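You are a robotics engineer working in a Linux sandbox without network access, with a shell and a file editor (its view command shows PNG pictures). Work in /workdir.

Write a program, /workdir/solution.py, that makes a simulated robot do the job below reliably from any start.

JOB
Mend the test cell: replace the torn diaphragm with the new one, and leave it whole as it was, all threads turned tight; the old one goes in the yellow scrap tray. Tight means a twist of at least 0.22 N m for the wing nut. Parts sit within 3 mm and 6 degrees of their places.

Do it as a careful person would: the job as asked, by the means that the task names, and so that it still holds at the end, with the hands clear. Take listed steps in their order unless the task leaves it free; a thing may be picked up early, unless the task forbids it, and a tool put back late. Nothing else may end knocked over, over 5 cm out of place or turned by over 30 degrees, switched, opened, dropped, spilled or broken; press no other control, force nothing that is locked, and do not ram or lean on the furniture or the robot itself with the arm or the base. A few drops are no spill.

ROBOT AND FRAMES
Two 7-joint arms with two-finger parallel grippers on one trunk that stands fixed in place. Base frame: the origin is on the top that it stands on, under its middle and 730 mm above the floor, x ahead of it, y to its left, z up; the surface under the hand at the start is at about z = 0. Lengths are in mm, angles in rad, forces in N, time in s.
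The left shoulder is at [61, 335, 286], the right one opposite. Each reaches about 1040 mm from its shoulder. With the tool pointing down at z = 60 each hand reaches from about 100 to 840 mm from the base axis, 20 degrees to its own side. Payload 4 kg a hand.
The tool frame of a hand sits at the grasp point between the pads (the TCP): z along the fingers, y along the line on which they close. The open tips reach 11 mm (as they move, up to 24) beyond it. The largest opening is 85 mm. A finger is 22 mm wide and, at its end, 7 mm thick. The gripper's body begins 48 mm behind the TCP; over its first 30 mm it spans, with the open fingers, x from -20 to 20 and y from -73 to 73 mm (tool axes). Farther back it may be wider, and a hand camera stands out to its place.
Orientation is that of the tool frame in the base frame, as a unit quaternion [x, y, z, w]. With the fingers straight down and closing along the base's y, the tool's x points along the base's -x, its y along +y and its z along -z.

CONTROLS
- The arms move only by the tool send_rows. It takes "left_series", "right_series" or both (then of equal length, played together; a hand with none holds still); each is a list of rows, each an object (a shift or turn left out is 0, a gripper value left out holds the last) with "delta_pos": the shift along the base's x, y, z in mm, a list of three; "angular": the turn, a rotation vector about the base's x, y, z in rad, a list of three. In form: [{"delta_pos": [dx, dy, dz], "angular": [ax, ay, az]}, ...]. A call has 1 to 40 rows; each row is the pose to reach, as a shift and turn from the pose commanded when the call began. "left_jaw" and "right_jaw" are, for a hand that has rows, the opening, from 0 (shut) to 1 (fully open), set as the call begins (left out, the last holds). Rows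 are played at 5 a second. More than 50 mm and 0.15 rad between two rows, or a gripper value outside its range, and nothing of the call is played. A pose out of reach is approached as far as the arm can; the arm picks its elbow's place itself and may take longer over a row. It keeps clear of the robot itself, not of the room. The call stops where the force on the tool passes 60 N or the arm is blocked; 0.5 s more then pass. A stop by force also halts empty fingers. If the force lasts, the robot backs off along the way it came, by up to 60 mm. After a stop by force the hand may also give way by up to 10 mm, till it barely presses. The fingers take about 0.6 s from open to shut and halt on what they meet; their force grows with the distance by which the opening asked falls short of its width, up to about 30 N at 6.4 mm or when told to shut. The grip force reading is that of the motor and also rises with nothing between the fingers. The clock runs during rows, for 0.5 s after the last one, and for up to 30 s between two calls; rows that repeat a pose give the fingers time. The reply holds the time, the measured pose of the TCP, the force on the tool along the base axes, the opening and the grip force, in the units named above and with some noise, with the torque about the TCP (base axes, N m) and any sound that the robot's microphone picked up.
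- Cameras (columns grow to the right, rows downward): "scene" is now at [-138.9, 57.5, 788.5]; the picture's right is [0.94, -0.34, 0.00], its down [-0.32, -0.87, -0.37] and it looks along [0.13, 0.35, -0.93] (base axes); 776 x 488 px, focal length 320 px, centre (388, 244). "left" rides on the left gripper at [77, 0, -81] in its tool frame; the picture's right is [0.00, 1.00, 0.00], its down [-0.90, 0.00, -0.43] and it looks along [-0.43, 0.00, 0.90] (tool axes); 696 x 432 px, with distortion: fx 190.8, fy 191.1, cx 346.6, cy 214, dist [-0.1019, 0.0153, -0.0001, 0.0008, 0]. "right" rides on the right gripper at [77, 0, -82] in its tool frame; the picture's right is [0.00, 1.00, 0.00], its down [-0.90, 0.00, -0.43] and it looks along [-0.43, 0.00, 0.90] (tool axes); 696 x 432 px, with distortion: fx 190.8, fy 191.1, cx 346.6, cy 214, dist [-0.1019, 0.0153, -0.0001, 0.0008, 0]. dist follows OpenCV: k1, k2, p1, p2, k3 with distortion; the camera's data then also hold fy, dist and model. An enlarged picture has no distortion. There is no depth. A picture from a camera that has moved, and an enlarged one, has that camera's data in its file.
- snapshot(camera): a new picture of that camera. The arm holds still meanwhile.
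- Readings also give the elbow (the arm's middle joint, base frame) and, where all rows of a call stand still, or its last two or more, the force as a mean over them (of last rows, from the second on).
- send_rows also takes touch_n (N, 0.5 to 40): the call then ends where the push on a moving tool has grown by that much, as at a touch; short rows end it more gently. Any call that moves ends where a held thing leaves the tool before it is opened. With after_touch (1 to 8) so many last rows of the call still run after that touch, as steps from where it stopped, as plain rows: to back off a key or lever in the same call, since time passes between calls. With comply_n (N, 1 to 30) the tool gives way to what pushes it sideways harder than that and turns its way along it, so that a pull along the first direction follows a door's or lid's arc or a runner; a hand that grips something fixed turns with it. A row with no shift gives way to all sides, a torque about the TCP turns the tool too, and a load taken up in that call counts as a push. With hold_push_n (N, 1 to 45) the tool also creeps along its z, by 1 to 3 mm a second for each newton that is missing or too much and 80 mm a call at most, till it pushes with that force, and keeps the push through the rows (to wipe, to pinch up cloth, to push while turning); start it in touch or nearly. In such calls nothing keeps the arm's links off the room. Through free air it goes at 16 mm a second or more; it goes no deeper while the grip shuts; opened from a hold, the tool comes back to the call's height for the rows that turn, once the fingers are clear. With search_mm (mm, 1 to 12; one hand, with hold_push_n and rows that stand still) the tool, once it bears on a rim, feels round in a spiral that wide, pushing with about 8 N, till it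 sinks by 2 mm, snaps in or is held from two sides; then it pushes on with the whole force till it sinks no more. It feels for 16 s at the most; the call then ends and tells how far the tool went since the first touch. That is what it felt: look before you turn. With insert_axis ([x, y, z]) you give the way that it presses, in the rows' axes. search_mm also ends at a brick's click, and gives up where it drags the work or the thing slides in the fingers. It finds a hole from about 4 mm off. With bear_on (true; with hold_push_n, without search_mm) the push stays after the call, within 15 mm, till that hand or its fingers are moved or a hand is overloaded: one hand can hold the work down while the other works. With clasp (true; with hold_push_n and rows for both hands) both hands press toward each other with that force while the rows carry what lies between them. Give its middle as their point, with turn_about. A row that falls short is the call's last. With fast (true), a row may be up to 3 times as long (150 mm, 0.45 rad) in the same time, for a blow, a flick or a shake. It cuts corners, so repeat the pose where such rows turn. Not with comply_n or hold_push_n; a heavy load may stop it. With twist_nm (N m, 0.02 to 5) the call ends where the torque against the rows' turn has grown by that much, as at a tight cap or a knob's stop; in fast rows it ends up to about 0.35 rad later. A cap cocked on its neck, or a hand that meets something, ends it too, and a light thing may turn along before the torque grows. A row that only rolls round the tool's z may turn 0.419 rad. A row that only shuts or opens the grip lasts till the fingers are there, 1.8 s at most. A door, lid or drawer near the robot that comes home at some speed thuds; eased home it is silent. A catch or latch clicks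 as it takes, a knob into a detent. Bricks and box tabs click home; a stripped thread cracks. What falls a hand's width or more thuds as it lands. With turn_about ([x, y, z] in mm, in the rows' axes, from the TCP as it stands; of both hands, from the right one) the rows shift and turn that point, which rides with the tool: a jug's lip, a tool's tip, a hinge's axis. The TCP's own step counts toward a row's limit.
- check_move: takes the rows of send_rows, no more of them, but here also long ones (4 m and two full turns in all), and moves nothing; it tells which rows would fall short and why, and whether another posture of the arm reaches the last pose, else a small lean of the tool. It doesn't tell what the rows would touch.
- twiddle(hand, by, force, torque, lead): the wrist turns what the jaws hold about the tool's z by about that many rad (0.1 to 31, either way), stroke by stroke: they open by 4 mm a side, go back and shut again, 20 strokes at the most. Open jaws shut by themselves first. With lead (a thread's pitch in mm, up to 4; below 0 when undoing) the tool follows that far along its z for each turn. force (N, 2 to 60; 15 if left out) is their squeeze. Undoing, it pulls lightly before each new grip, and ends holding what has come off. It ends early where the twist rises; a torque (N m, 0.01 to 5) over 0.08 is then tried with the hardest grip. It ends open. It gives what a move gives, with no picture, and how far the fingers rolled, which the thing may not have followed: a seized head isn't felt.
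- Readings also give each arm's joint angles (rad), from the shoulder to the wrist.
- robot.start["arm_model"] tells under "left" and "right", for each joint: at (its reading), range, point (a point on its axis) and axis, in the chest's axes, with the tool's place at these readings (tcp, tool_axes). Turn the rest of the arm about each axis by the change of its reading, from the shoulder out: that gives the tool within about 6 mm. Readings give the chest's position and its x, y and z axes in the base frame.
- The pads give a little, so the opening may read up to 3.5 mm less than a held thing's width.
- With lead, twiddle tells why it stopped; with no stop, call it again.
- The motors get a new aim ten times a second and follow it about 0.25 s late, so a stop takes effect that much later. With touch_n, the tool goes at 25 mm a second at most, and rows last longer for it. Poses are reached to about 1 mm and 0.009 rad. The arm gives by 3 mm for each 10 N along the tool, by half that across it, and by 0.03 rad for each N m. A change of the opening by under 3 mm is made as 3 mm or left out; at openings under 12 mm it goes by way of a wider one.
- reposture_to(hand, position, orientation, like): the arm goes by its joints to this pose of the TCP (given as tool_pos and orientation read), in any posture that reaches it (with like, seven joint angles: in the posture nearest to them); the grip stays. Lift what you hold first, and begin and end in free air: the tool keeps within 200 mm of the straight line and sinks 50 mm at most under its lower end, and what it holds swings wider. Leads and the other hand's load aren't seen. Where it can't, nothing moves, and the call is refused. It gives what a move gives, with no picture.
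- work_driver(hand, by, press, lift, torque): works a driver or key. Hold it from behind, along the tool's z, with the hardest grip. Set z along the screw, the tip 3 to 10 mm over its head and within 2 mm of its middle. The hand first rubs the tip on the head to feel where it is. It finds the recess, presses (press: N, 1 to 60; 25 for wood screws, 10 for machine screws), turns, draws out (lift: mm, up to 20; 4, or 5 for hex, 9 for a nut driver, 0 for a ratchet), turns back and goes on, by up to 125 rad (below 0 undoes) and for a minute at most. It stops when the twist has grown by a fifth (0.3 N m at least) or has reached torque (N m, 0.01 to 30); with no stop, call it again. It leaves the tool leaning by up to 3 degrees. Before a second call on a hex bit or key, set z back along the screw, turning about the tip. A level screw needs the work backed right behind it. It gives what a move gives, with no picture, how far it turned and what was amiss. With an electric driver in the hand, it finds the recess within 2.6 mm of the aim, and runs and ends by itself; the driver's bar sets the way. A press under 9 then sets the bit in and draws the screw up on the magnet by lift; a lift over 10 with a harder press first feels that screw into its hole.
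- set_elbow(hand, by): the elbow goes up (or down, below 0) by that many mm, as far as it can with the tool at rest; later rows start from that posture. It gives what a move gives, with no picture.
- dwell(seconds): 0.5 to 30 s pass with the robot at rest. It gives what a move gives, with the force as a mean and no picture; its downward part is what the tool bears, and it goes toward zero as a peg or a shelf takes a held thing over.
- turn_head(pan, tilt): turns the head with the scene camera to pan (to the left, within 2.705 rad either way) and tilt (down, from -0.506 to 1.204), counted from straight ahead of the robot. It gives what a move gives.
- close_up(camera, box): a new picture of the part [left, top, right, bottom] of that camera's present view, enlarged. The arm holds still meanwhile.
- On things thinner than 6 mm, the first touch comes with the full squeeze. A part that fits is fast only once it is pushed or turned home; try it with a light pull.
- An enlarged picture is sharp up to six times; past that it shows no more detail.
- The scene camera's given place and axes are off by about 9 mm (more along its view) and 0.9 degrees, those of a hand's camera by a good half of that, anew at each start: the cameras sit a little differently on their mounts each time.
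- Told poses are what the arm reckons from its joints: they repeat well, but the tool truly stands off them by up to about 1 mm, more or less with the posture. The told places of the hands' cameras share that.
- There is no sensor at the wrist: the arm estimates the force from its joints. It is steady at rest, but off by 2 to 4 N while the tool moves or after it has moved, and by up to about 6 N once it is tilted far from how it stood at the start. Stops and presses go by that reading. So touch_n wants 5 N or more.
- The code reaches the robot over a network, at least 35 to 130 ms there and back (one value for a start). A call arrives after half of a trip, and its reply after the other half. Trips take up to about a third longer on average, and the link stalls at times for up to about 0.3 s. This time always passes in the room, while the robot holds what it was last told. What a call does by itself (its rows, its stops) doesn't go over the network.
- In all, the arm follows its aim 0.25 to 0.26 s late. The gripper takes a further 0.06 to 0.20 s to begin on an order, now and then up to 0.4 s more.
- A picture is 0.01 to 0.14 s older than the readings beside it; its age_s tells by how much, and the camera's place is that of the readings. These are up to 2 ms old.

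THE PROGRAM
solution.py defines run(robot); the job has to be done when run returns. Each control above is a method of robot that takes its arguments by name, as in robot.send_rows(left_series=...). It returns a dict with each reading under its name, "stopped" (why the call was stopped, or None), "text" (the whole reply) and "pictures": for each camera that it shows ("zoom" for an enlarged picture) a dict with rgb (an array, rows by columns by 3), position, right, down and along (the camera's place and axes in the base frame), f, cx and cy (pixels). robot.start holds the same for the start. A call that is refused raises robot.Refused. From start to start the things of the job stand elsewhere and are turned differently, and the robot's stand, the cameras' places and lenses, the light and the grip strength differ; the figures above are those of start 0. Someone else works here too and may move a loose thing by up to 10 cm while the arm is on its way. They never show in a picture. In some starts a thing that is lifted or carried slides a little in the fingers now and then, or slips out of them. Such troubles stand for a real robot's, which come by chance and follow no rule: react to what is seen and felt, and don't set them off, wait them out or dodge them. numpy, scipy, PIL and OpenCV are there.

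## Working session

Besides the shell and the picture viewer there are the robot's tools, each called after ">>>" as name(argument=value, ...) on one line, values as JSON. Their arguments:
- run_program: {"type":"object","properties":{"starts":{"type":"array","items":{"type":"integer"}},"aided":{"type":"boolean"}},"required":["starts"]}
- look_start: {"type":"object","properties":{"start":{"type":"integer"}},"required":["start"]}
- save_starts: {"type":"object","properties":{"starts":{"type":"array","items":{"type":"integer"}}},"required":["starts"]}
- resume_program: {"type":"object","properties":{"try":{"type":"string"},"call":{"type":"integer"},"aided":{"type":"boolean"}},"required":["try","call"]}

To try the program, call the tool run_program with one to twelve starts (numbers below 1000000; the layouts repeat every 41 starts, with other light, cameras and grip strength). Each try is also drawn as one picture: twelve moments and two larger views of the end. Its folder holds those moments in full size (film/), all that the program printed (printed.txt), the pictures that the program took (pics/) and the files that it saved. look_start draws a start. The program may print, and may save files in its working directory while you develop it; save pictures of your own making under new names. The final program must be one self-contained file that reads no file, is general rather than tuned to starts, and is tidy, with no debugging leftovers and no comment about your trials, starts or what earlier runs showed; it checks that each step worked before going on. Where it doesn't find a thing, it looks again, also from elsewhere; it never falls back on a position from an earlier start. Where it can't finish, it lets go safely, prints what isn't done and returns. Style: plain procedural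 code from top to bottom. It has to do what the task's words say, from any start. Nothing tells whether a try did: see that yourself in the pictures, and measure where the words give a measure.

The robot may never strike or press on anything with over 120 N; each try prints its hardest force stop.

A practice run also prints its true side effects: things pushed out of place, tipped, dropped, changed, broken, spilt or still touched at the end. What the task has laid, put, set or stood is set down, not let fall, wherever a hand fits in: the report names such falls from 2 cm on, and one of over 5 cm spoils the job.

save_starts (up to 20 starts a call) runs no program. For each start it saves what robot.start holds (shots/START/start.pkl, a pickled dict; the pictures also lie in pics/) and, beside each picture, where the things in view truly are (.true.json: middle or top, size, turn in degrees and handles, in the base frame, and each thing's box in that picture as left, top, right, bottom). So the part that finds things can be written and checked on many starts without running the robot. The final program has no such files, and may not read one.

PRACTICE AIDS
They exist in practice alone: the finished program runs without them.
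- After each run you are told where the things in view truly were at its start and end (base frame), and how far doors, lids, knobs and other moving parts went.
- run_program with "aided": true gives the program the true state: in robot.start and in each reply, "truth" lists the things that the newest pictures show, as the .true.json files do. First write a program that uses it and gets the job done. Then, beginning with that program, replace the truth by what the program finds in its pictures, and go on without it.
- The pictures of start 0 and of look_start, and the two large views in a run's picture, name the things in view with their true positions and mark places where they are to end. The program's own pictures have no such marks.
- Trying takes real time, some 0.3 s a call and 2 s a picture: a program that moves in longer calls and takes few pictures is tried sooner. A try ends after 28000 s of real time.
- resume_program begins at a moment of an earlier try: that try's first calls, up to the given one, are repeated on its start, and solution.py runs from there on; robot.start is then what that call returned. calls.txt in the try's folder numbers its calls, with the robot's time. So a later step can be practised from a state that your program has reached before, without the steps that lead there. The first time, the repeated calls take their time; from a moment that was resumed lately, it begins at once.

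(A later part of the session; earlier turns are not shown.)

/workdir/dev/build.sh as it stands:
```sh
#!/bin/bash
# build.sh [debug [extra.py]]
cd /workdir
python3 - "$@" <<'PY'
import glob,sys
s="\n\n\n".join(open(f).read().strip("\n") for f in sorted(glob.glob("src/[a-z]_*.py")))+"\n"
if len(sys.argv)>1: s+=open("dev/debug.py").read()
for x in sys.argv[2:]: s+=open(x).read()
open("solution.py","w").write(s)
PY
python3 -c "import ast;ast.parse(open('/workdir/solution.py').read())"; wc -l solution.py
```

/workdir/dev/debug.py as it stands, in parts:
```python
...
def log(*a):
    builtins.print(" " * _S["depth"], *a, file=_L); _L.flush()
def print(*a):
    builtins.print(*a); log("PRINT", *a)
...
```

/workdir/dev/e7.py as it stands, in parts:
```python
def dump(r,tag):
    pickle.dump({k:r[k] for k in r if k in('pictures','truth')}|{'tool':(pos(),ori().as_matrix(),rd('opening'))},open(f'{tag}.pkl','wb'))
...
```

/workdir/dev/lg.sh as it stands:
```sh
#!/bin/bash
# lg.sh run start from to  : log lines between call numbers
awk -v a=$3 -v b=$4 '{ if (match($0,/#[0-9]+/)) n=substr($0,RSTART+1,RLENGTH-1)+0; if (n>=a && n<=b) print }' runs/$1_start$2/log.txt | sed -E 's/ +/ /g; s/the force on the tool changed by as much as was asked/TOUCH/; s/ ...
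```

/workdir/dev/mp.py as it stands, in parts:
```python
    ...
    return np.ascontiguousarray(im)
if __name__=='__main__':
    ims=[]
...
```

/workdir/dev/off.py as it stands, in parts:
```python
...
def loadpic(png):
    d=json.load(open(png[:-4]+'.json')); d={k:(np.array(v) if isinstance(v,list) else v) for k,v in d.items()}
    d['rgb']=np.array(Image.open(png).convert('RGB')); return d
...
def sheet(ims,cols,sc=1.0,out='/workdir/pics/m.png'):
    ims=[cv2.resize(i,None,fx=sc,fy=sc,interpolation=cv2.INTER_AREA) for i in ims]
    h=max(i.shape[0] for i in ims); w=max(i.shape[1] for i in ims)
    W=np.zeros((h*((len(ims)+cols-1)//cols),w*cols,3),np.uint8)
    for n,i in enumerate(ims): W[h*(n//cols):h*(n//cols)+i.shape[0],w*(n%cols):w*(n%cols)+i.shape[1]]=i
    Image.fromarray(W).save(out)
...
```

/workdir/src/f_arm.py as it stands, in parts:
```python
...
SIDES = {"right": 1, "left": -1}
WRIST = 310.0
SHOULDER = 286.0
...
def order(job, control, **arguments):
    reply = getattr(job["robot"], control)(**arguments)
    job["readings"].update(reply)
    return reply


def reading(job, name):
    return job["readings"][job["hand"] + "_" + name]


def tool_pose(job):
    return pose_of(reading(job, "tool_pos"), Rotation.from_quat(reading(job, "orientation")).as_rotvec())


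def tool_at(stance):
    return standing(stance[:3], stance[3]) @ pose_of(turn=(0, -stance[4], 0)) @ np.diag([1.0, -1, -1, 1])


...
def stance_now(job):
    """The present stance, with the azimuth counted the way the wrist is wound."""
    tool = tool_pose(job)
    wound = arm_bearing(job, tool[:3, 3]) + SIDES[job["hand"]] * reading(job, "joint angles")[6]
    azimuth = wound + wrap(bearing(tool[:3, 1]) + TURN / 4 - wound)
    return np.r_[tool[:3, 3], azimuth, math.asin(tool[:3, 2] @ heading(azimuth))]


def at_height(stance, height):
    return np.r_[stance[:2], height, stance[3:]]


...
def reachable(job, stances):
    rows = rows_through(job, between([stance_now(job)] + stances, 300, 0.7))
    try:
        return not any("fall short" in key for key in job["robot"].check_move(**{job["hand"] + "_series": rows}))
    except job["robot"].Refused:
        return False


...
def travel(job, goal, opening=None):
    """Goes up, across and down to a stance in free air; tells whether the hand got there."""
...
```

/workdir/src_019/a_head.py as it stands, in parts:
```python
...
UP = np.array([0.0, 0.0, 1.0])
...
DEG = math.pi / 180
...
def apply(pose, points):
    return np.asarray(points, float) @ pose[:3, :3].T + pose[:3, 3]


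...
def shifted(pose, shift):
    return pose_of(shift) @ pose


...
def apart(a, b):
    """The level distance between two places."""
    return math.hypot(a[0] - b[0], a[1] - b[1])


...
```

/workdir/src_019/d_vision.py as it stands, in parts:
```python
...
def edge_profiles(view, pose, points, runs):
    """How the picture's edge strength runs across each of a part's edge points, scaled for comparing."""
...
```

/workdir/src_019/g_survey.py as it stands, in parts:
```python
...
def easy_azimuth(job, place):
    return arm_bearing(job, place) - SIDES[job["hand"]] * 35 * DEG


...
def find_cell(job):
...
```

```bash
cd /workdir; python3 - <<'EOF'
import pickle
for s in (10,17,12,23):
    st=pickle.load(open(f'shots/{s}/start.pkl','rb')); print(s,st['right_tool_pos'])
print(st['arm_model']['right'])
EOF
cat > /tmp/x.py <<'EOF'
def _run(robot):
    start = robot.start
    job = {"robot": robot, "readings": dict(start), "hand": "right", "mount": np.eye(4), "things": {},
           "held": None, "strokes": {},
           "bases": {hand: np.array([*start["arm_model"][hand]["point"][0][:2], 0.0]) for hand in SIDES}}
    _S["job"] = job
    cell = find_cell(job)[:3, 3]
    travel(job, np.r_[cell[:2], 150, easy_azimuth(job, cell), 0])
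    want = min(WANT, key=lambda e: np.linalg.norm(np.subtract(e[0], start["right_tool_pos"])))[1]
    def show(t): log(t, np.array(reading(job, "joint angles")), reading(job, "elbow"), reading(job, "tool_pos"), job["readings"]["time"], job["readings"]["stopped"])
    show("start")
    if want == 0:
        order(job, "set_elbow", hand="right", by=120); show("up")
        order(job, "set_elbow", hand="right", by=-20); show("down")
        order(job, "set_elbow", hand="right", by=120); show("up")
    for _ in range(3):
        q = np.array(reading(job, "joint angles")); 
        if abs(q[2] - want) < 0.08: break
        q[2] += 2 * (want - q[2])
        r = order(job, "reposture_to", hand="right", position=reading(job, "tool_pos"), orientation=reading(job, "orientation"), like=q.tolist()); show("repost"); log(r["text"][:200])
    job["robot"] = robot.r
    out = []
    for lean, turn in ((0, 0), (0, -50), (22 * DEG, 0)):
            for x in range(-150, 351, 25):
                for y in range(100, 451, 25):
                    p = np.array([x, y, 0.0])
                    end = np.r_[x, y, 30, easy_azimuth(job, p) + turn * DEG, lean]
                    wrist = apply(tool_at(end), -WRIST * UP)
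                    if np.linalg.norm(wrist - job["bases"]["right"] - SHOULDER * UP) > 735 or apart(p, job["bases"]["left"]) < 90 or apart(p, (0, 0)) < 75: continue
                    if (x > 200 and y < 260) or (x < 100 and y > 300) or (lean and x < 100): continue
                    out.append((x, y, turn, lean, reachable(job, [np.r_[stance_now(job)[:4], lean], at_height(end, 125), end])))
    pickle.dump((cell, out), open("reach.pkl", "wb"))
EOF
python3 - <<'EOF' >> /tmp/x.py
import pickle
print("WANT =",[(list(pickle.load(open(f'/workdir/shots/{s}/start.pkl','rb'))['right_tool_pos']),w) for s,w in ((10,0),(17,-0.35),(12,-0.7),(23,-1.0))])
EOF
dev/build.sh debug /tmp/x.py
```

```text
10 [375.8, 12.5, 333.0]
17 [376.0, 19.3, 354.1]
12 [370.2, 67.0, 353.3]
23 [375.3, 11.8, 297.3]
{'at': [0.80704, 0.38729, -0.02286, 1.40412, 0.00803, 1.35193, 2.31274], 'range': [[-3.05433, 3.05433], [-2.19911, 2.19911], [-3.05433, 3.05433], [0.03491, 2.53073], [-3.05433, 3.05433], [-2.04204, 2.04204], [-3.05433, 3.05433]], 'point': [[60.0, -330.0, -128.3], [63.9, -333.7, 0.0], [123.4, -280.8, 194.8], [173.7, -219.1, 389.7], [306.2, -64.7, 344.2], [375.9, 11.7, 321.0], [375.5, 11.8, 153.6]], 'axis': [[0.0, 0.0, 1.0], [-0.7222, 0.6917, 0.0], [-0.2612, -0.2727, -0.926], [-0.7367, 0.6762, 0.0086], [-0.6585, -0.7201, 0.2186], [-0.7379, 0.6749, 0.0008], [0.0015, 0.0005, 1.0]], 'slides': [False, False, False, False, False, False, False], 'tcp': [375.3, 11.7, 11.5], 'tool_axes': [[-1.0, -0.0011, 0.0015], [-0.0011, 1.0, -0.0005], [-0.0015, -0.0005, -1.0]]}
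1626 solution.py
```

>>> run_program(starts=[10,17,12,23])

```text
start 10: the program ran to its end; ended at 59 s after 433 calls; force stops 0; side effects: none; picture: runs/022_start10/film.png
truly, at the start (base frame, mm): new diaphragm middle [260.0, 175.0, 10.0], turned 179.0 degrees; clamp ring middle [156.0, 226.0, 46.0], turned -135.0 degrees; cell cover middle [156.0, 226.0, 72.0], turned -135.0 degrees; wing nut middle [204.0, 274.0, 75.0], turned -135.0 degrees; wing nut middle [107.0, 178.0, 75.0], turned -135.0 degrees; yellow scrap tray top [322.0, 350.0, 4.0], turned -135.0 degrees; leaflet middle [346.0, 4.0, 133.0], turned -140.0 degrees; air hose middle [459.0, 587.0, 3.0]; scrap tray middle [322.0, 350.0, 14.0], turned -135.0 degrees; air hose middle [388.0, 657.0, 3.0]; hose plug middle [542.0, 638.0, 8.0], turned -32.0 degrees; hose plug middle [511.0, 669.0, 8.0], turned 103.0 degrees; hose plug middle [471.0, 708.0, 8.0], turned -19.0 degrees; hose plug middle [440.0, 740.0, 8.0], turned 122.0 degrees
truly, at the end (base frame, mm): new diaphragm middle [260.0, 175.0, 10.0], turned 179.0 degrees; cell cover middle [156.0, 226.0, 72.0], turned -135.0 degrees; wing nut middle [204.0, 274.0, 75.0], turned -135.0 degrees; wing nut middle [107.0, 178.0, 75.0], turned -135.0 degrees; yellow scrap tray top [322.0, 350.0, 4.0], turned -135.0 degrees; scrap tray middle [322.0, 350.0, 14.0], turned -135.0 degrees; leaflet middle [346.0, 4.0, 133.0], turned -140.0 degrees

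start 17: the program ran to its end; ended at 65 s after 429 calls; force stops 0; side effects: none; picture: runs/022_start17/film.png
truly, at the start (base frame, mm): new diaphragm middle [287.0, 210.0, 10.0], turned 18.0 degrees; clamp ring middle [156.0, 226.0, 46.0], turned -135.0 degrees; cell cover middle [156.0, 226.0, 72.0], turned -135.0 degrees; wing nut middle [204.0, 274.0, 75.0], turned -135.0 degrees; wing nut middle [107.0, 178.0, 75.0], turned -135.0 degrees; yellow scrap tray top [322.0, 350.0, 4.0], turned -135.0 degrees; leaflet middle [336.0, 6.0, 133.0], turned -127.0 degrees; air hose middle [459.0, 587.0, 3.0]; hose plug middle [542.0, 638.0, 8.0], turned -32.0 degrees; hose plug middle [511.0, 669.0, 8.0], turned 103.0 degrees; air hose middle [388.0, 657.0, 3.0]; hose plug middle [471.0, 708.0, 8.0], turned -19.0 degrees; scrap tray middle [322.0, 350.0, 14.0], turned -135.0 degrees; hose plug middle [440.0, 740.0, 8.0], turned 122.0 degrees
truly, at the end (base frame, mm): new diaphragm middle [287.0, 210.0, 10.0], turned 18.0 degrees; cell cover middle [156.0, 226.0, 72.0], turned -135.0 degrees; wing nut middle [204.0, 274.0, 75.0], turned -135.0 degrees; wing nut middle [107.0, 178.0, 75.0], turned -135.0 degrees; yellow scrap tray top [322.0, 350.0, 4.0], turned -135.0 degrees; scrap tray middle [322.0, 350.0, 14.0], turned -135.0 degrees; leaflet middle [336.0, 6.0, 133.0], turned -127.0 degrees; hose plug middle [440.0, 740.0, 8.0], turned 122.0 degrees; air hose middle [388.0, 657.0, 3.0]

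start 12: the program ran to its end; ended at 70 s after 429 calls; force stops 0; side effects: none; picture: runs/022_start12/film.png
truly, at the start (base frame, mm): new diaphragm middle [267.0, 179.0, 10.0], turned -4.0 degrees; clamp ring middle [156.0, 226.0, 46.0], turned -135.0 degrees; cell cover middle [156.0, 226.0, 72.0], turned -135.0 degrees; wing nut middle [204.0, 274.0, 75.0], turned -135.0 degrees; wing nut middle [107.0, 178.0, 75.0], turned -135.0 degrees; yellow scrap tray top [322.0, 350.0, 4.0], turned -135.0 degrees; leaflet middle [391.0, 77.0, 133.0], turned -136.0 degrees; air hose middle [459.0, 587.0, 3.0]; scrap tray middle [322.0, 350.0, 14.0], turned -135.0 degrees; hose plug middle [542.0, 638.0, 8.0], turned -32.0 degrees; air hose middle [388.0, 657.0, 3.0]; hose plug middle [511.0, 669.0, 8.0], turned 103.0 degrees; hose plug middle [471.0, 708.0, 8.0], turned -19.0 degrees
truly, at the end (base frame, mm): new diaphragm middle [267.0, 179.0, 10.0], turned -4.0 degrees; cell cover middle [156.0, 226.0, 72.0], turned -135.0 degrees; wing nut middle [204.0, 274.0, 75.0], turned -135.0 degrees; wing nut middle [107.0, 178.0, 75.0], turned -135.0 degrees; yellow scrap tray top [322.0, 350.0, 4.0], turned -135.0 degrees; scrap tray middle [322.0, 350.0, 14.0], turned -135.0 degrees; leaflet middle [391.0, 77.0, 133.0], turned -136.0 degrees; blanking plug middle [-126.0, -89.0, 12.0], turned -146.0 degrees

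start 23: the program ran to its end; ended at 86 s after 429 calls; force stops 0; side effects: none; picture: runs/022_start23/film.png
truly, at the start (base frame, mm): new diaphragm middle [89.0, 58.0, 10.0], turned 39.0 degrees; clamp ring middle [156.0, 226.0, 46.0], turned -135.0 degrees; cell cover middle [156.0, 226.0, 72.0], turned -135.0 degrees; wing nut middle [204.0, 274.0, 75.0], turned -135.0 degrees; wing nut middle [107.0, 178.0, 75.0], turned -135.0 degrees; yellow scrap tray top [322.0, 350.0, 4.0], turned -135.0 degrees; leaflet middle [392.0, 83.0, 133.0], turned -122.0 degrees; air hose middle [459.0, 587.0, 3.0]; air hose middle [388.0, 657.0, 3.0]; scrap tray middle [322.0, 350.0, 14.0], turned -135.0 degrees; hose plug middle [511.0, 669.0, 8.0], turned 103.0 degrees; hose plug middle [471.0, 708.0, 8.0], turned -19.0 degrees; hose plug middle [542.0, 638.0, 8.0], turned -32.0 degrees; hose plug middle [440.0, 740.0, 8.0], turned 122.0 degrees
truly, at the end (base frame, mm): new diaphragm middle [89.0, 58.0, 10.0], turned 39.0 degrees; cell cover middle [156.0, 226.0, 72.0], turned -135.0 degrees; wing nut middle [204.0, 274.0, 75.0], turned -135.0 degrees; wing nut middle [107.0, 178.0, 75.0], turned -135.0 degrees; yellow scrap tray top [322.0, 350.0, 4.0], turned -135.0 degrees; scrap tray middle [322.0, 350.0, 14.0], turned -135.0 degrees; leaflet middle [392.0, 83.0, 133.0], turned -122.0 degrees; blanking plug middle [-126.0, -89.0, 12.0], turned -146.0 degrees; hose plug middle [440.0, 740.0, 8.0], turned 122.0 degrees
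```

```bash
cd /workdir; for s in 10 17 12 23; do grep -E "^ (start|up|down|repost)" runs/022_start$s/log.txt | cut -c1-170; echo; done; python3 - <<'EOF'
import pickle
T=[]
for s in (10,17,12,23):
    cell,out=pickle.load(open(f'runs/022_start{s}/reach.pkl','rb')); D={}
    for x,y,t,l,ok in out:
        D.setdefault((x,y),''); 
        if ok: D[x,y]+='l' if l else 'm' if t else 'o'
    T.append(D)
ys=range(100,451,25)
print('      '+' |'.join(''.join('%2d'%(y//25) for y in ys) for D in T))
for x in range(-150,351,25):
    print('%5d '%x+' |'.join(''.join(' .' if (x,y) not in D else ' '+{'':'x','om':'#','oml':'#','ol':'o','ml':'m'}.get(D[x,y],D[x,y]) for y in ys) for D in T))
EOF
```

```text
 start [ 1.56  0.67  0.38  1.05 -0.24  1.46 -0.45] [67.9, -66.0, 613.1] [163.1, 232.4, 266.4] 23.7 None
 up [ 1.56  0.67  0.38  1.05 -0.24  1.46 -0.45] [67.9, -66.0, 613.1] [163.1, 232.4, 266.3] 24.6 None
 down [ 1.74  0.73  0.79  1.06 -0.5   1.52 -0.29] [19.0, -46.9, 595.0] [162.9, 232.3, 266.3] 26.2 None
 up [ 1.61  0.68  0.48  1.05 -0.3   1.47 -0.41] [56.0, -61.8, 609.9] [163.3, 232.4, 266.7] 27.7 None
 repost [ 1.34  0.67 -0.08  1.03  0.04  1.44 -0.63] [124.0, -77.1, 616.1] [163.8, 232.2, 266.6] 29.8 None
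 repost [ 1.39  0.67  0.01  1.03 -0.01  1.44 -0.59] [111.9, -75.2, 617.2] [163.6, 232.2, 266.7] 30.9 None

 start [ 1.65  0.79  0.5   1.25 -0.38  1.19 -0.35] [42.9, -29.0, 579.0] [158.1, 237.2, 150.3] 25.8 None
 repost [ 1.16  0.82 -0.49  1.22  0.37  1.19 -0.86] [189.0, -53.1, 574.9] [158.4, 237.1, 149.8] 29.0 None
 repost [ 1.22  0.8  -0.36  1.23  0.27  1.17 -0.79] [169.9, -51.2, 581.1] [158.4, 237.0, 150.0] 30.2 None

 start [ 1.63  0.75  0.45  1.33 -0.33  1.15 -0.36] [49.1, -42.0, 592.0] [161.0, 219.3, 150.2] 26.4 None
 repost [ 0.98  0.89 -0.86  1.29  0.67  1.26 -1.07] [247.9, -66.1, 554.1] [161.1, 219.5, 150.6] 30.5 None
 repost [ 1.04  0.83 -0.69  1.29  0.53  1.2  -0.98] [221.0, -66.0, 571.0] [161.0, 219.6, 150.7] 31.8 None

 start [ 1.57  0.73  0.33  1.34 -0.24  1.11 -0.43] [64.8, -49.2, 599.1] [155.7, 218.7, 150.2] 26.6 None
 repost [ 0.86  1.09 -1.31  1.31  1.04  1.46 -1.29] [310.0, -56.0, 485.0] [155.3, 218.7, 149.9] 31.7 None
 repost [ 0.94  0.93 -0.98  1.31  0.76  1.28 -1.14] [265.1, -65.9, 542.1] [155.0, 219.2, 149.8] 33.3 None

       4 5 6 7 8 9101112131415161718 | 4 5 6 7 8 9101112131415161718 | 4 5 6 7 8 9101112131415161718 | 4 5 6 7 8 9101112131415161718
 -150  x x x x x x x x x . . . . . . | x x x x x x x x x . . . . . . | m m x x x x x x x . . . . . . | m m x x x x x x x . . . . . .
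 -125  x x x x x x x x x . . . . . . | x x x x x x x x x . . . . . . | # m x x x x x x x . . . . . . | # m x x x x x x x . . . . . .
 -100  x x x x x x x x x . . . . . . | x x x x x x x x x . . . . . . | # m m x x x x x x . . . . . . | # m m x x x x x x . . . . . .
  -75  x x x x x x x x x . . . . . . | m x x x x x x x x . . . . . . | # # m x x x x x x . . . . . . | # # m x x x x x x . . . . . .
  -50  x x x x x x x x x . . . . . . | m x x x x x x x x . . . . . . | # # m m x x x x x . . . . . . | # # m m x x x x x . . . . . .
  -25  x x x x x x x x x . . . . . . | o m x x x x x x x . . . . . . | o # m m x x x x x . . . . . . | o # m m x x x x x . . . . . .
    0  x x x x x x x . . . . . . . . | o # m x x x x . . . . . . . . | o # # m x x x . . . . . . . . | o # # m x x x . . . . . . . .
   25  x x x x x x . . . . . . . . . | o # # x x x . . . . . . . . . | o # # m x x . . . . . . . . . | o # # m x x . . . . . . . . .
   50  # x x x x x . . . . . . . . . | # # # m x x . . . . . . . . . | # # # # x x . . . . . . . . . | # # # # x x . . . . . . . . .
   75  # # x x x x . . . . . . . . . | # # # # x x . . . . . . . . . | # # # # m x . . . . . . . . . | # # # # m x . . . . . . . . .
  100  # # # l x x . . . . . . . x x | # # # # # l . . . . . . . x x | # # # # # l . . . . . . . x x | # # # # # l . . . . . . . x x
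  125  # # # # x x x . . . . . x x x | # # # # # l x . . . . . x x x | # # # # # m x . . . . . x x x | # # # # # m x . . . . . x x x
  150  # # # # # x x x x x x x x x x | # # # # # # m x x x x x x x x | # # # # # # m x x x x x x x x | # # # # # # m x x x x x x x x
  175  # # # # # # x x x x x x x x x | # # # # # # # m x x x x x x x | # # # # # # # m m x x x x x x | # # # # # # # m m x x x x x x
  200  # # # # # # # x x x x x x x x | # # # # # # # # # m x x x x x | # # # # # # # # # # # x x x x | # # # # # # # # # # m x x x x
  225  . . . . . . . o x x x x x x x | . . . . . . . # # # # m x x x | . . . . . . . # # # # # x x x | . . . . . . . # # # # # x x x
  250  . . . . . . . # o x x x x x x | . . . . . . . # # # # x x x x | . . . . . . . # # # # x x x x | . . . . . . . # # # # x x x x
  275  . . . . . . . # # o x x x x x | . . . . . . . # # # # l l x x | . . . . . . . # # # # l l l x | . . . . . . . # # # # l l l x
  300  . . . . . . . # # # o x x x x | . . . . . . . # # # # l l l x | . . . . . . . # # # # l l l l | . . . . . . . # # # # l l l l
  325  . . . . . . . # # # l l x x x | . . . . . . . # # # l l l l x | . . . . . . . # # # l l l l x | . . . . . . . # # # l l l l x
  350  . . . . . . . # # # l l l x . | . . . . . . . # # # l l l l . | . . . . . . . # # # l l l l . | . . . . . . . # # # l l l l .
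```

```bash
cd /workdir; ls runs/019_start10/pics | grep png | sort -n | tail -12; python3 - <<'EOF'
exec(open('/workdir/dev/off.py').read())
F=sorted(glob.glob('/workdir/runs/019_start10/pics/*.png'),key=lambda f:int(os.path.basename(f).split('_')[0]))[-9:]
ims=[]
for f in F[:5]+F[5:6]:
    p=loadpic(f); im=p['rgb']; print(f[-16:],im.shape,p['position'])
    ims.append(cv2.resize(im,(int(im.shape[1]*430/im.shape[0]),430),interpolation=cv2.INTER_AREA))
sheet(ims,3,0.75)
EOF
```

```text
413_zoom.png
421_zoom.png
426_zoom.png
436_zoom.png
440_right.png
441_zoom.png
445_right.png
446_zoom.png
453_right.png
454_zoom.png
458_right.png
459_zoom.png
ics/436_zoom.png (434, 696, 3) [463.1 296.  199.2]
cs/440_right.png (432, 696, 3) [208.7 281.4 323.6]
ics/441_zoom.png (434, 696, 3) [208.9 281.3 323.5]
cs/445_right.png (432, 696, 3) [329.9 270.4 320.7]
ics/446_zoom.png (434, 696, 3) [329.9 270.5 320.6]
cs/453_right.png (432, 696, 3) [149.3 189.  322.3]
```

View /workdir/pics/m.png

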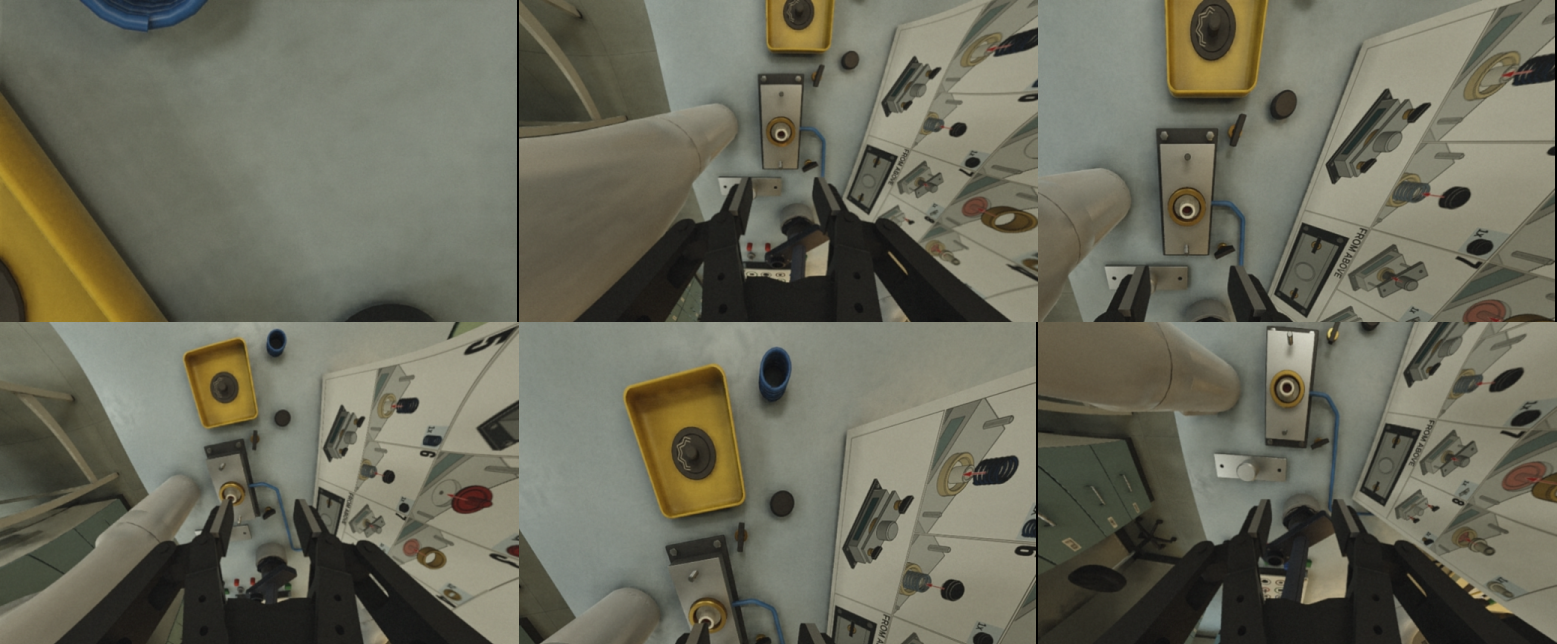

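```bash
cd /workdir; grep -l -E "slipped|left the tool" runs/0*/log.txt; dev/lg.sh 019 36 176 200 170 | grep -v CHK; for f in $(grep -l -E "slipped" runs/01[0-8]*/log.txt); do echo $f; grep -B7 -A3 "slipped" $f | grep -v CHK | sed -E 's/ +/ /g' | cut -c1-170 | head -24; done; for s in 0 4 12 15 23 35 1 17 36; do echo -n "$s: "; grep -h "measure_sag" runs/019_start$s/log.txt | sed -E 's/.* ([0-9.-]+) ([a-z ]+) in hand \[ *[^ ]+ +[^ ]+ +([^] ]+) *\] err \[ *[^ ]+ +[^ ]+ +([^] ]+) *\].*/\1:\4/' | tr '\n' ' '; echo; done
```

```text
runs/014_start11/log.txt
runs/016_start3/log.txt
runs/016_start4/log.txt
runs/019_start15/log.txt
runs/019_start35/log.txt
runs/019_start36/log.txt
runs/019_start4/log.txt
 #176 send3 t338 [189.1 261.7 92.1] az44.6 F [0.1, -1.0, 1.1] Tz 0.1 o 44.2 e547 j3 0.24 j7 -0.44 
 < note_grip ['cover'] #177 False in hand [ 0.45 -0. 39.1 ] n603 cpu 0.2
 #178 send2 t340 [189.2 262. 138.2] az44.6 F [1.1, -0.7, -2.4] Tz 0.06 o 44.2 e563 j3 0.25 j7 -0.45 
 < pick ['cover', 'parking'] #178 True checks 2 cpu 2.9
 > bring ['cover', 'parking'] #178
 #187 send12 t345 [ 41.2 156.9 138.5] az-45.2 F [2.5, -0.3, -1.9] Tz 0.02 o 44.2 e618 j3 0.66 j7 -2.00 
 > lower_onto [] #187
 < measure_sag [] #188 0.38 cover in hand [ 0.44 0.01 41.6 ] err [-0.41 -0.46 0.9 ] yaw -44.7 true 138.0 tilt 0/0.4 cpu 0.1
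 #189 send2 t346 [ 40.2 156.1 61.3] az-45.6 F [1.6, -0.8, -1.7] Tz 0.03 o 44.2 e592 j3 0.48 j7 -2.02 
 #190 send2 t347 [ 40.6 156.7 55. ] az-45.2 F [2.1, -0.7, 0.3] Tz 0.07 o 43.5 e590 j3 0.45 j7 -2.03 {'touch_n': 12} 
 #191 send2 t348 [ 40.2 158.5 61.6] az-45.6 F [0.7, -0.2, 11.1] Tz 0.02 o 26.9 e592 j3 0.45 j7 -2.04 {'touch_n': 12} STOP 2 : TOUCH; the commanded pose now lies on the ro
 #192 send8 t349 [ 40.4 157.8 61.5] az-45.6 F [1.9, 0.8, 0.5] Tz 0.09 o 0.0 e593 j3 0.45 j7 -2.04 {'touch_n': 12} STOP 3 : TOUCH; the commanded pose now lies on the row's
 PRINT The cover has slipped out of the fingers.
 < lower_onto [] #192 False cpu 0.1
 #193 send2 t350 [ 40. 157.5 138.7] az-45.6 F [1.2, -0.8, 0.5] Tz -0.02 o 0.0 e624 j3 0.51 j7 -2.10 
 < bring ['cover', 'parking'] #193 False checks 8 cpu 1.5
 > pick ['cover', 'parking'] #193
 < plan_taking ['cover'] #195 [1.05 0. ] checks 2 cpu 0.0
 #196 send14 t355 [ 41. 157.7 137.6] az60.1 F [1.7, -0.3, 0.0] Tz 0.08 o 64.6 e635 j3 0.02 j7 -0.55 
 #197 TRUTH cell cover [36.0, 149.0, 19.0] yaw 145.0 tilt 0
 < locate ['cover'] #197 True q [0.58, 0.34, 0.29] at [ 35.51 149.29 0. ] err [-0.49 0.29 0. ] yaw -35.4 true 145.0 tilt 0/0.0 cpu 1.2
 < plan_taking ['cover'] #199 [1.05 0. ] checks 2 cpu 0.0
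 #200 send1 t358 [ 35. 149.5 138.7] az60.0 F [1.4, 0.4, 0.2] Tz 0.05 o 64.6 e638 j3 0.02 j7 -0.56 
runs/016_start3/log.txt
 #127 send1 t217 [218.3 304.3 42.6] az15.1 F [3.5, 0.1, 1.1] Tz 0.0 o 8.1 e485 j3 -0.11 j7 -1.12 
 #128 send7 t218 [218.6 305. 41. ] az15.1 F [3.4, -0.5, 1.8] Tz 0.14 o 8.1 e484 j3 -0.11 j7 -1.12 {'touch_n': 6} stopped in row 5 (right hand): the force on the tool chan
 #129 send6 t220 [218.8 304.8 41. ] az15.1 F [3.2, -0.7, 1.1] Tz 0.12 o 8.1 e484 j3 -0.11 j7 -1.12 {'touch_n': 10} stopped in row 6 (right hand): the force on the tool ch
 < lower_onto ['first wing nut'] #129 False checks 0 cpu 0.0
 #130 send3 t222 [218.5 304.5 142.2] az15.1 F [0.7, 0.8, 0.9] Tz 0.05 o 0.0 e523 j3 -0.11 j7 -1.10 heard: thud
 #132 send4 t222 [218.5 304.5 142.3] az15.6 F [1.0, 0.8, 1.2] Tz 0.13 o 0.0 e523 j3 -0.11 j7 -1.10 stopped in row 1 (right hand): the held thing left the tool; the comman
 #133 send4 t223 [219.3 317.8 142.4] az45.1 F [1.6, 1.4, 0.3] Tz 0.12 o 0.0 e502 j3 -0.21 j7 -0.61 
 PRINT The first wing nut has slipped out of the fingers.
 < bring ['first wing nut', 'parking'] #133 False checks 2 cpu 1.5
 < park_held [] #133 False checks 2 cpu 1.5
 > pick ['first wing nut', 'parking'] #133
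runs/016_start4/log.txt
 PRINT Stopped: the jaws missed the wings of the second wing nut. Not done: tighten the wing nuts.
 > clear_away [] #771
 > park_held [] #771
 > bring ['second wing nut', 'parking'] #771
 #773 send1 t1070 [203.1 202.5 143. ] az-34.8 F [0.1, 1.1, -0.6] Tz -0.12 o 0.0 e547 j3 1.01 j7 -1.36 
 #774 send9 t1073 [256.7 143.8 141.6] az30.0 F [0.5, 1.2, 0.8] Tz -0.12 o 0.0 e597 j3 0.77 j7 -0.20 
 #775 set_0 t1075 [256.6 144. 141.8] az30.0 F [0.6, -0.2, -0.6] Tz -0.21 o 0.0 e622 j3 0.26 j7 -0.50 
 PRINT The second wing nut has slipped out of the fingers.
 < bring ['second wing nut', 'parking'] #775 False checks 1 cpu 1.1
 < park_held [] #775 False checks 1 cpu 1.1
 #776 send3 t1077 [256.6 143.9 141.8] az30.0 F [0.7, -0.2, -0.7] Tz -0.2 o 20.1 e622 j3 0.26 j7 -0.50 
0: -0.03:0.9 0.72:-0.76 0.77:-0.4 0.62:-0.75 0.37:-0.2 0.43:-0.6 0.63:0.05 0.56:0.2 0.53:0.52 0.61:0.15 0.56:0.2 0.39:-1.2 0.51:-0.25 0.83:-0.05 0.09:-0.4 
4: 0.34:-1.05 0.15:0.64 0.54:1. 0.62:0.55 0.45:-0.45 0.54:-0.3 0.78:-0.85 0.74:-0.1 0.46:0.7 0.55:1.6 0.72:0. 0.19:-0.3 0.83:0.3 0.68:0.55 0.68:-0.9 
12: 0.53:-0.18 0.64:0.11 0.66:0.55 0.48:-0.3 0.54:0.45 0.68:0.6 0.65:0.8 0.61:0.39 0.61:0.55 0.64:1.15 0.54:1.6 0.5:-1.1 0.75:-0.45 0.64:-0.2 0.57:0.9 
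15: 0.39:-2.79 0.47:-1.73 0.63:-0.25 0.83:0.1 0.62:-0.05 0.55:-0.2 0.57:-0.5 0.74:0.76 0.7:-0.65 0.74:0.06 0.62:-0.5 0.66:1.35 0.77:0.05 0.79:-0.4 0.55:0.75 
23: 0.39:-3.33 0.43:-0.79 0.57:0.15 0.63:0.2 0.25:0.1 0.44:0.5 0.49:1.1 0.61:-0.36 0.65:-0.15 0.44:0.55 0.53:-0.2 0.56:-1.05 0.76:0.15 0.52:-0.1 0.75:0.7 
35: 0.49:0.66 0.48:-0.07 0.46:0.65 0.4:1. 0.53:0.7 0.66:-0.25 0.17:-0.29 0.71:-0.32 0.69:-0.3 0.79:0.5 0.81:0.2 0.63:-1.05 0.62:-0.05 0.32:-1.25 0.68:0.6 0.35:-0.25 
1: 0.41:-0.76 0.12:-0.19 0.66:0.5 0.66:-0.35 0.44:-0.3 0.42:0.75 0.55:0. 0.46:0.31 0.69:0.15 0.76:0.45 0.65:0.35 0.38:-0.05 0.46:0.45 0.57:-0.25 
17: 0.17:0.06 0.46:-0.06 0.43:-0.35 0.84:1. 0.52:-0.1 0.77:-0.35 
36: 0.72:0.51 0.75:0.02 0.38:0.9 0.68:0.6 0.64:0.2 0.33:-0.3 0.73:-0.65 
```

```bash
cd /workdir; cat > dev/sag.py <<'EOF'
exec(open('/workdir/dev/off.py').read())
TN={"first wing nut": "wing nut", "second wing nut": "wing nut", "cover": "cell cover"}
def ld(f):
    d=pickle.load(open(f,'rb')); d['view']['rgb']=cv2.imdecode(d['view']['rgb'],1); return d
if __name__=='__main__':
  for d in sorted(glob.glob('/workdir/runs/%s_start*'%sys.argv[1])):
    base=None; out=[]
    for f in sorted(glob.glob(d+'/v*_*.pkl')):
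        if 'locate' in f: continue
        x=ld(f); job=x['state']; h=job['held']
        if 'note_grip' in f: base=h['pose'].copy(); continue
        pose=tool_pose(job)@base; S=np.arange(-2,14,.25)
        L=np.array([edge_profiles(x['view'],shifted(pose,-s*UP),*h['edges'])@h['look'] for s in S])
        top=max(s['corners'][:,2].max() for s in job['things'][h['name']]['solids'])
        c=apply(pose,top/2*UP); t=min((t for t in x['truth'] if t['name']==TN.get(h['name'],h['name'])),key=lambda t:np.linalg.norm(c-t['centre']))
        true=c[2]-t['centre'][2]; k=L.argmax(); z=L[np.abs(S)<=.75].max()
        if abs(S[k])>.8 or abs(true)>1.3 or L[k]<.3: out.append('%s:%s best %.2f@%.2f zero %.2f true %.1f tilt %s'%(f.split('/v')[1][:4],h['name'][:10],L[k],S[k],z,true,t['tilt']))
    print(d[-10:],'\n   '.join(out))
EOF
python3 dev/sag.py 019
```

```text
019_start0 0081:first wing best -0.02@12.00 zero -0.10 true 0.9 tilt 1
   0440:spring best 0.38@4.00 zero 0.07 true 2.8 tilt 0
   0505:first wing best 0.10@11.00 zero 0.07 true -0.4 tilt 0
019_start1 0136:second win best 0.11@1.00 zero 0.10 true -0.2 tilt 0
   0222:piston best 0.42@-1.25 zero 0.35 true -0.5 tilt 0
19_start10 0082:first wing best 0.69@-1.25 zero 0.67 true -0.1 tilt 0
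   0137:second win best 0.10@0.50 zero 0.10 true 0.0 tilt 0
   0205:spring best 0.32@-1.00 zero 0.28 true -0.3 tilt 0
19_start12 0487:piston best 0.54@-1.00 zero 0.51 true 0.6 tilt 0
   0565:cover best 0.63@1.00 zero 0.63 true 0.8 tilt 0
19_start15 0090:first wing best 0.40@1.50 zero 0.36 true -1.5 tilt 1
19_start17 0080:first wing best 0.16@6.25 zero -0.05 true 0.1 tilt 4
19_start23 0083:first wing best 0.38@3.25 zero 0.17 true -0.3 tilt 5
   0138:second win best 0.43@1.00 zero 0.40 true 0.5 tilt 0
   0200:spring cap best 0.63@-1.00 zero 0.59 true -0.8 tilt 0
   0220:spring best 0.25@-0.50 zero 0.25 true 0.1 tilt 0
   0384:clamp ring best 0.49@-1.00 zero 0.48 true 0.1 tilt 0
019_start3 
19_start35 0196:spring cap best 0.40@-1.00 zero 0.40 true 0.0 tilt 0
   0740:clamp ring best 0.17@-1.00 zero 0.17 true -0.3 tilt 0
   1324:spring cap best 0.31@1.25 zero 0.24 true -0.0 tilt 0
19_start36 0106:first wing best 0.72@2.50 zero 0.38 true 2.8 tilt 1
   0188:cover best 0.38@2.50 zero -0.00 true 3.4 tilt 0
   0394:spring best 0.32@1.00 zero 0.32 true 0.7 tilt 0
019_start4 0137:second win best 0.15@-0.50 zero 0.15 true 0.6 tilt 0
   0269:clamp ring best 0.77@1.25 zero 0.58 true 0.4 tilt 0
   0339:clamp ring best 0.54@-1.00 zero 0.48 true 0.6 tilt 0
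   0381:spring best 0.19@0.25 zero 0.19 true -0.3 tilt 0
019_start7 
```

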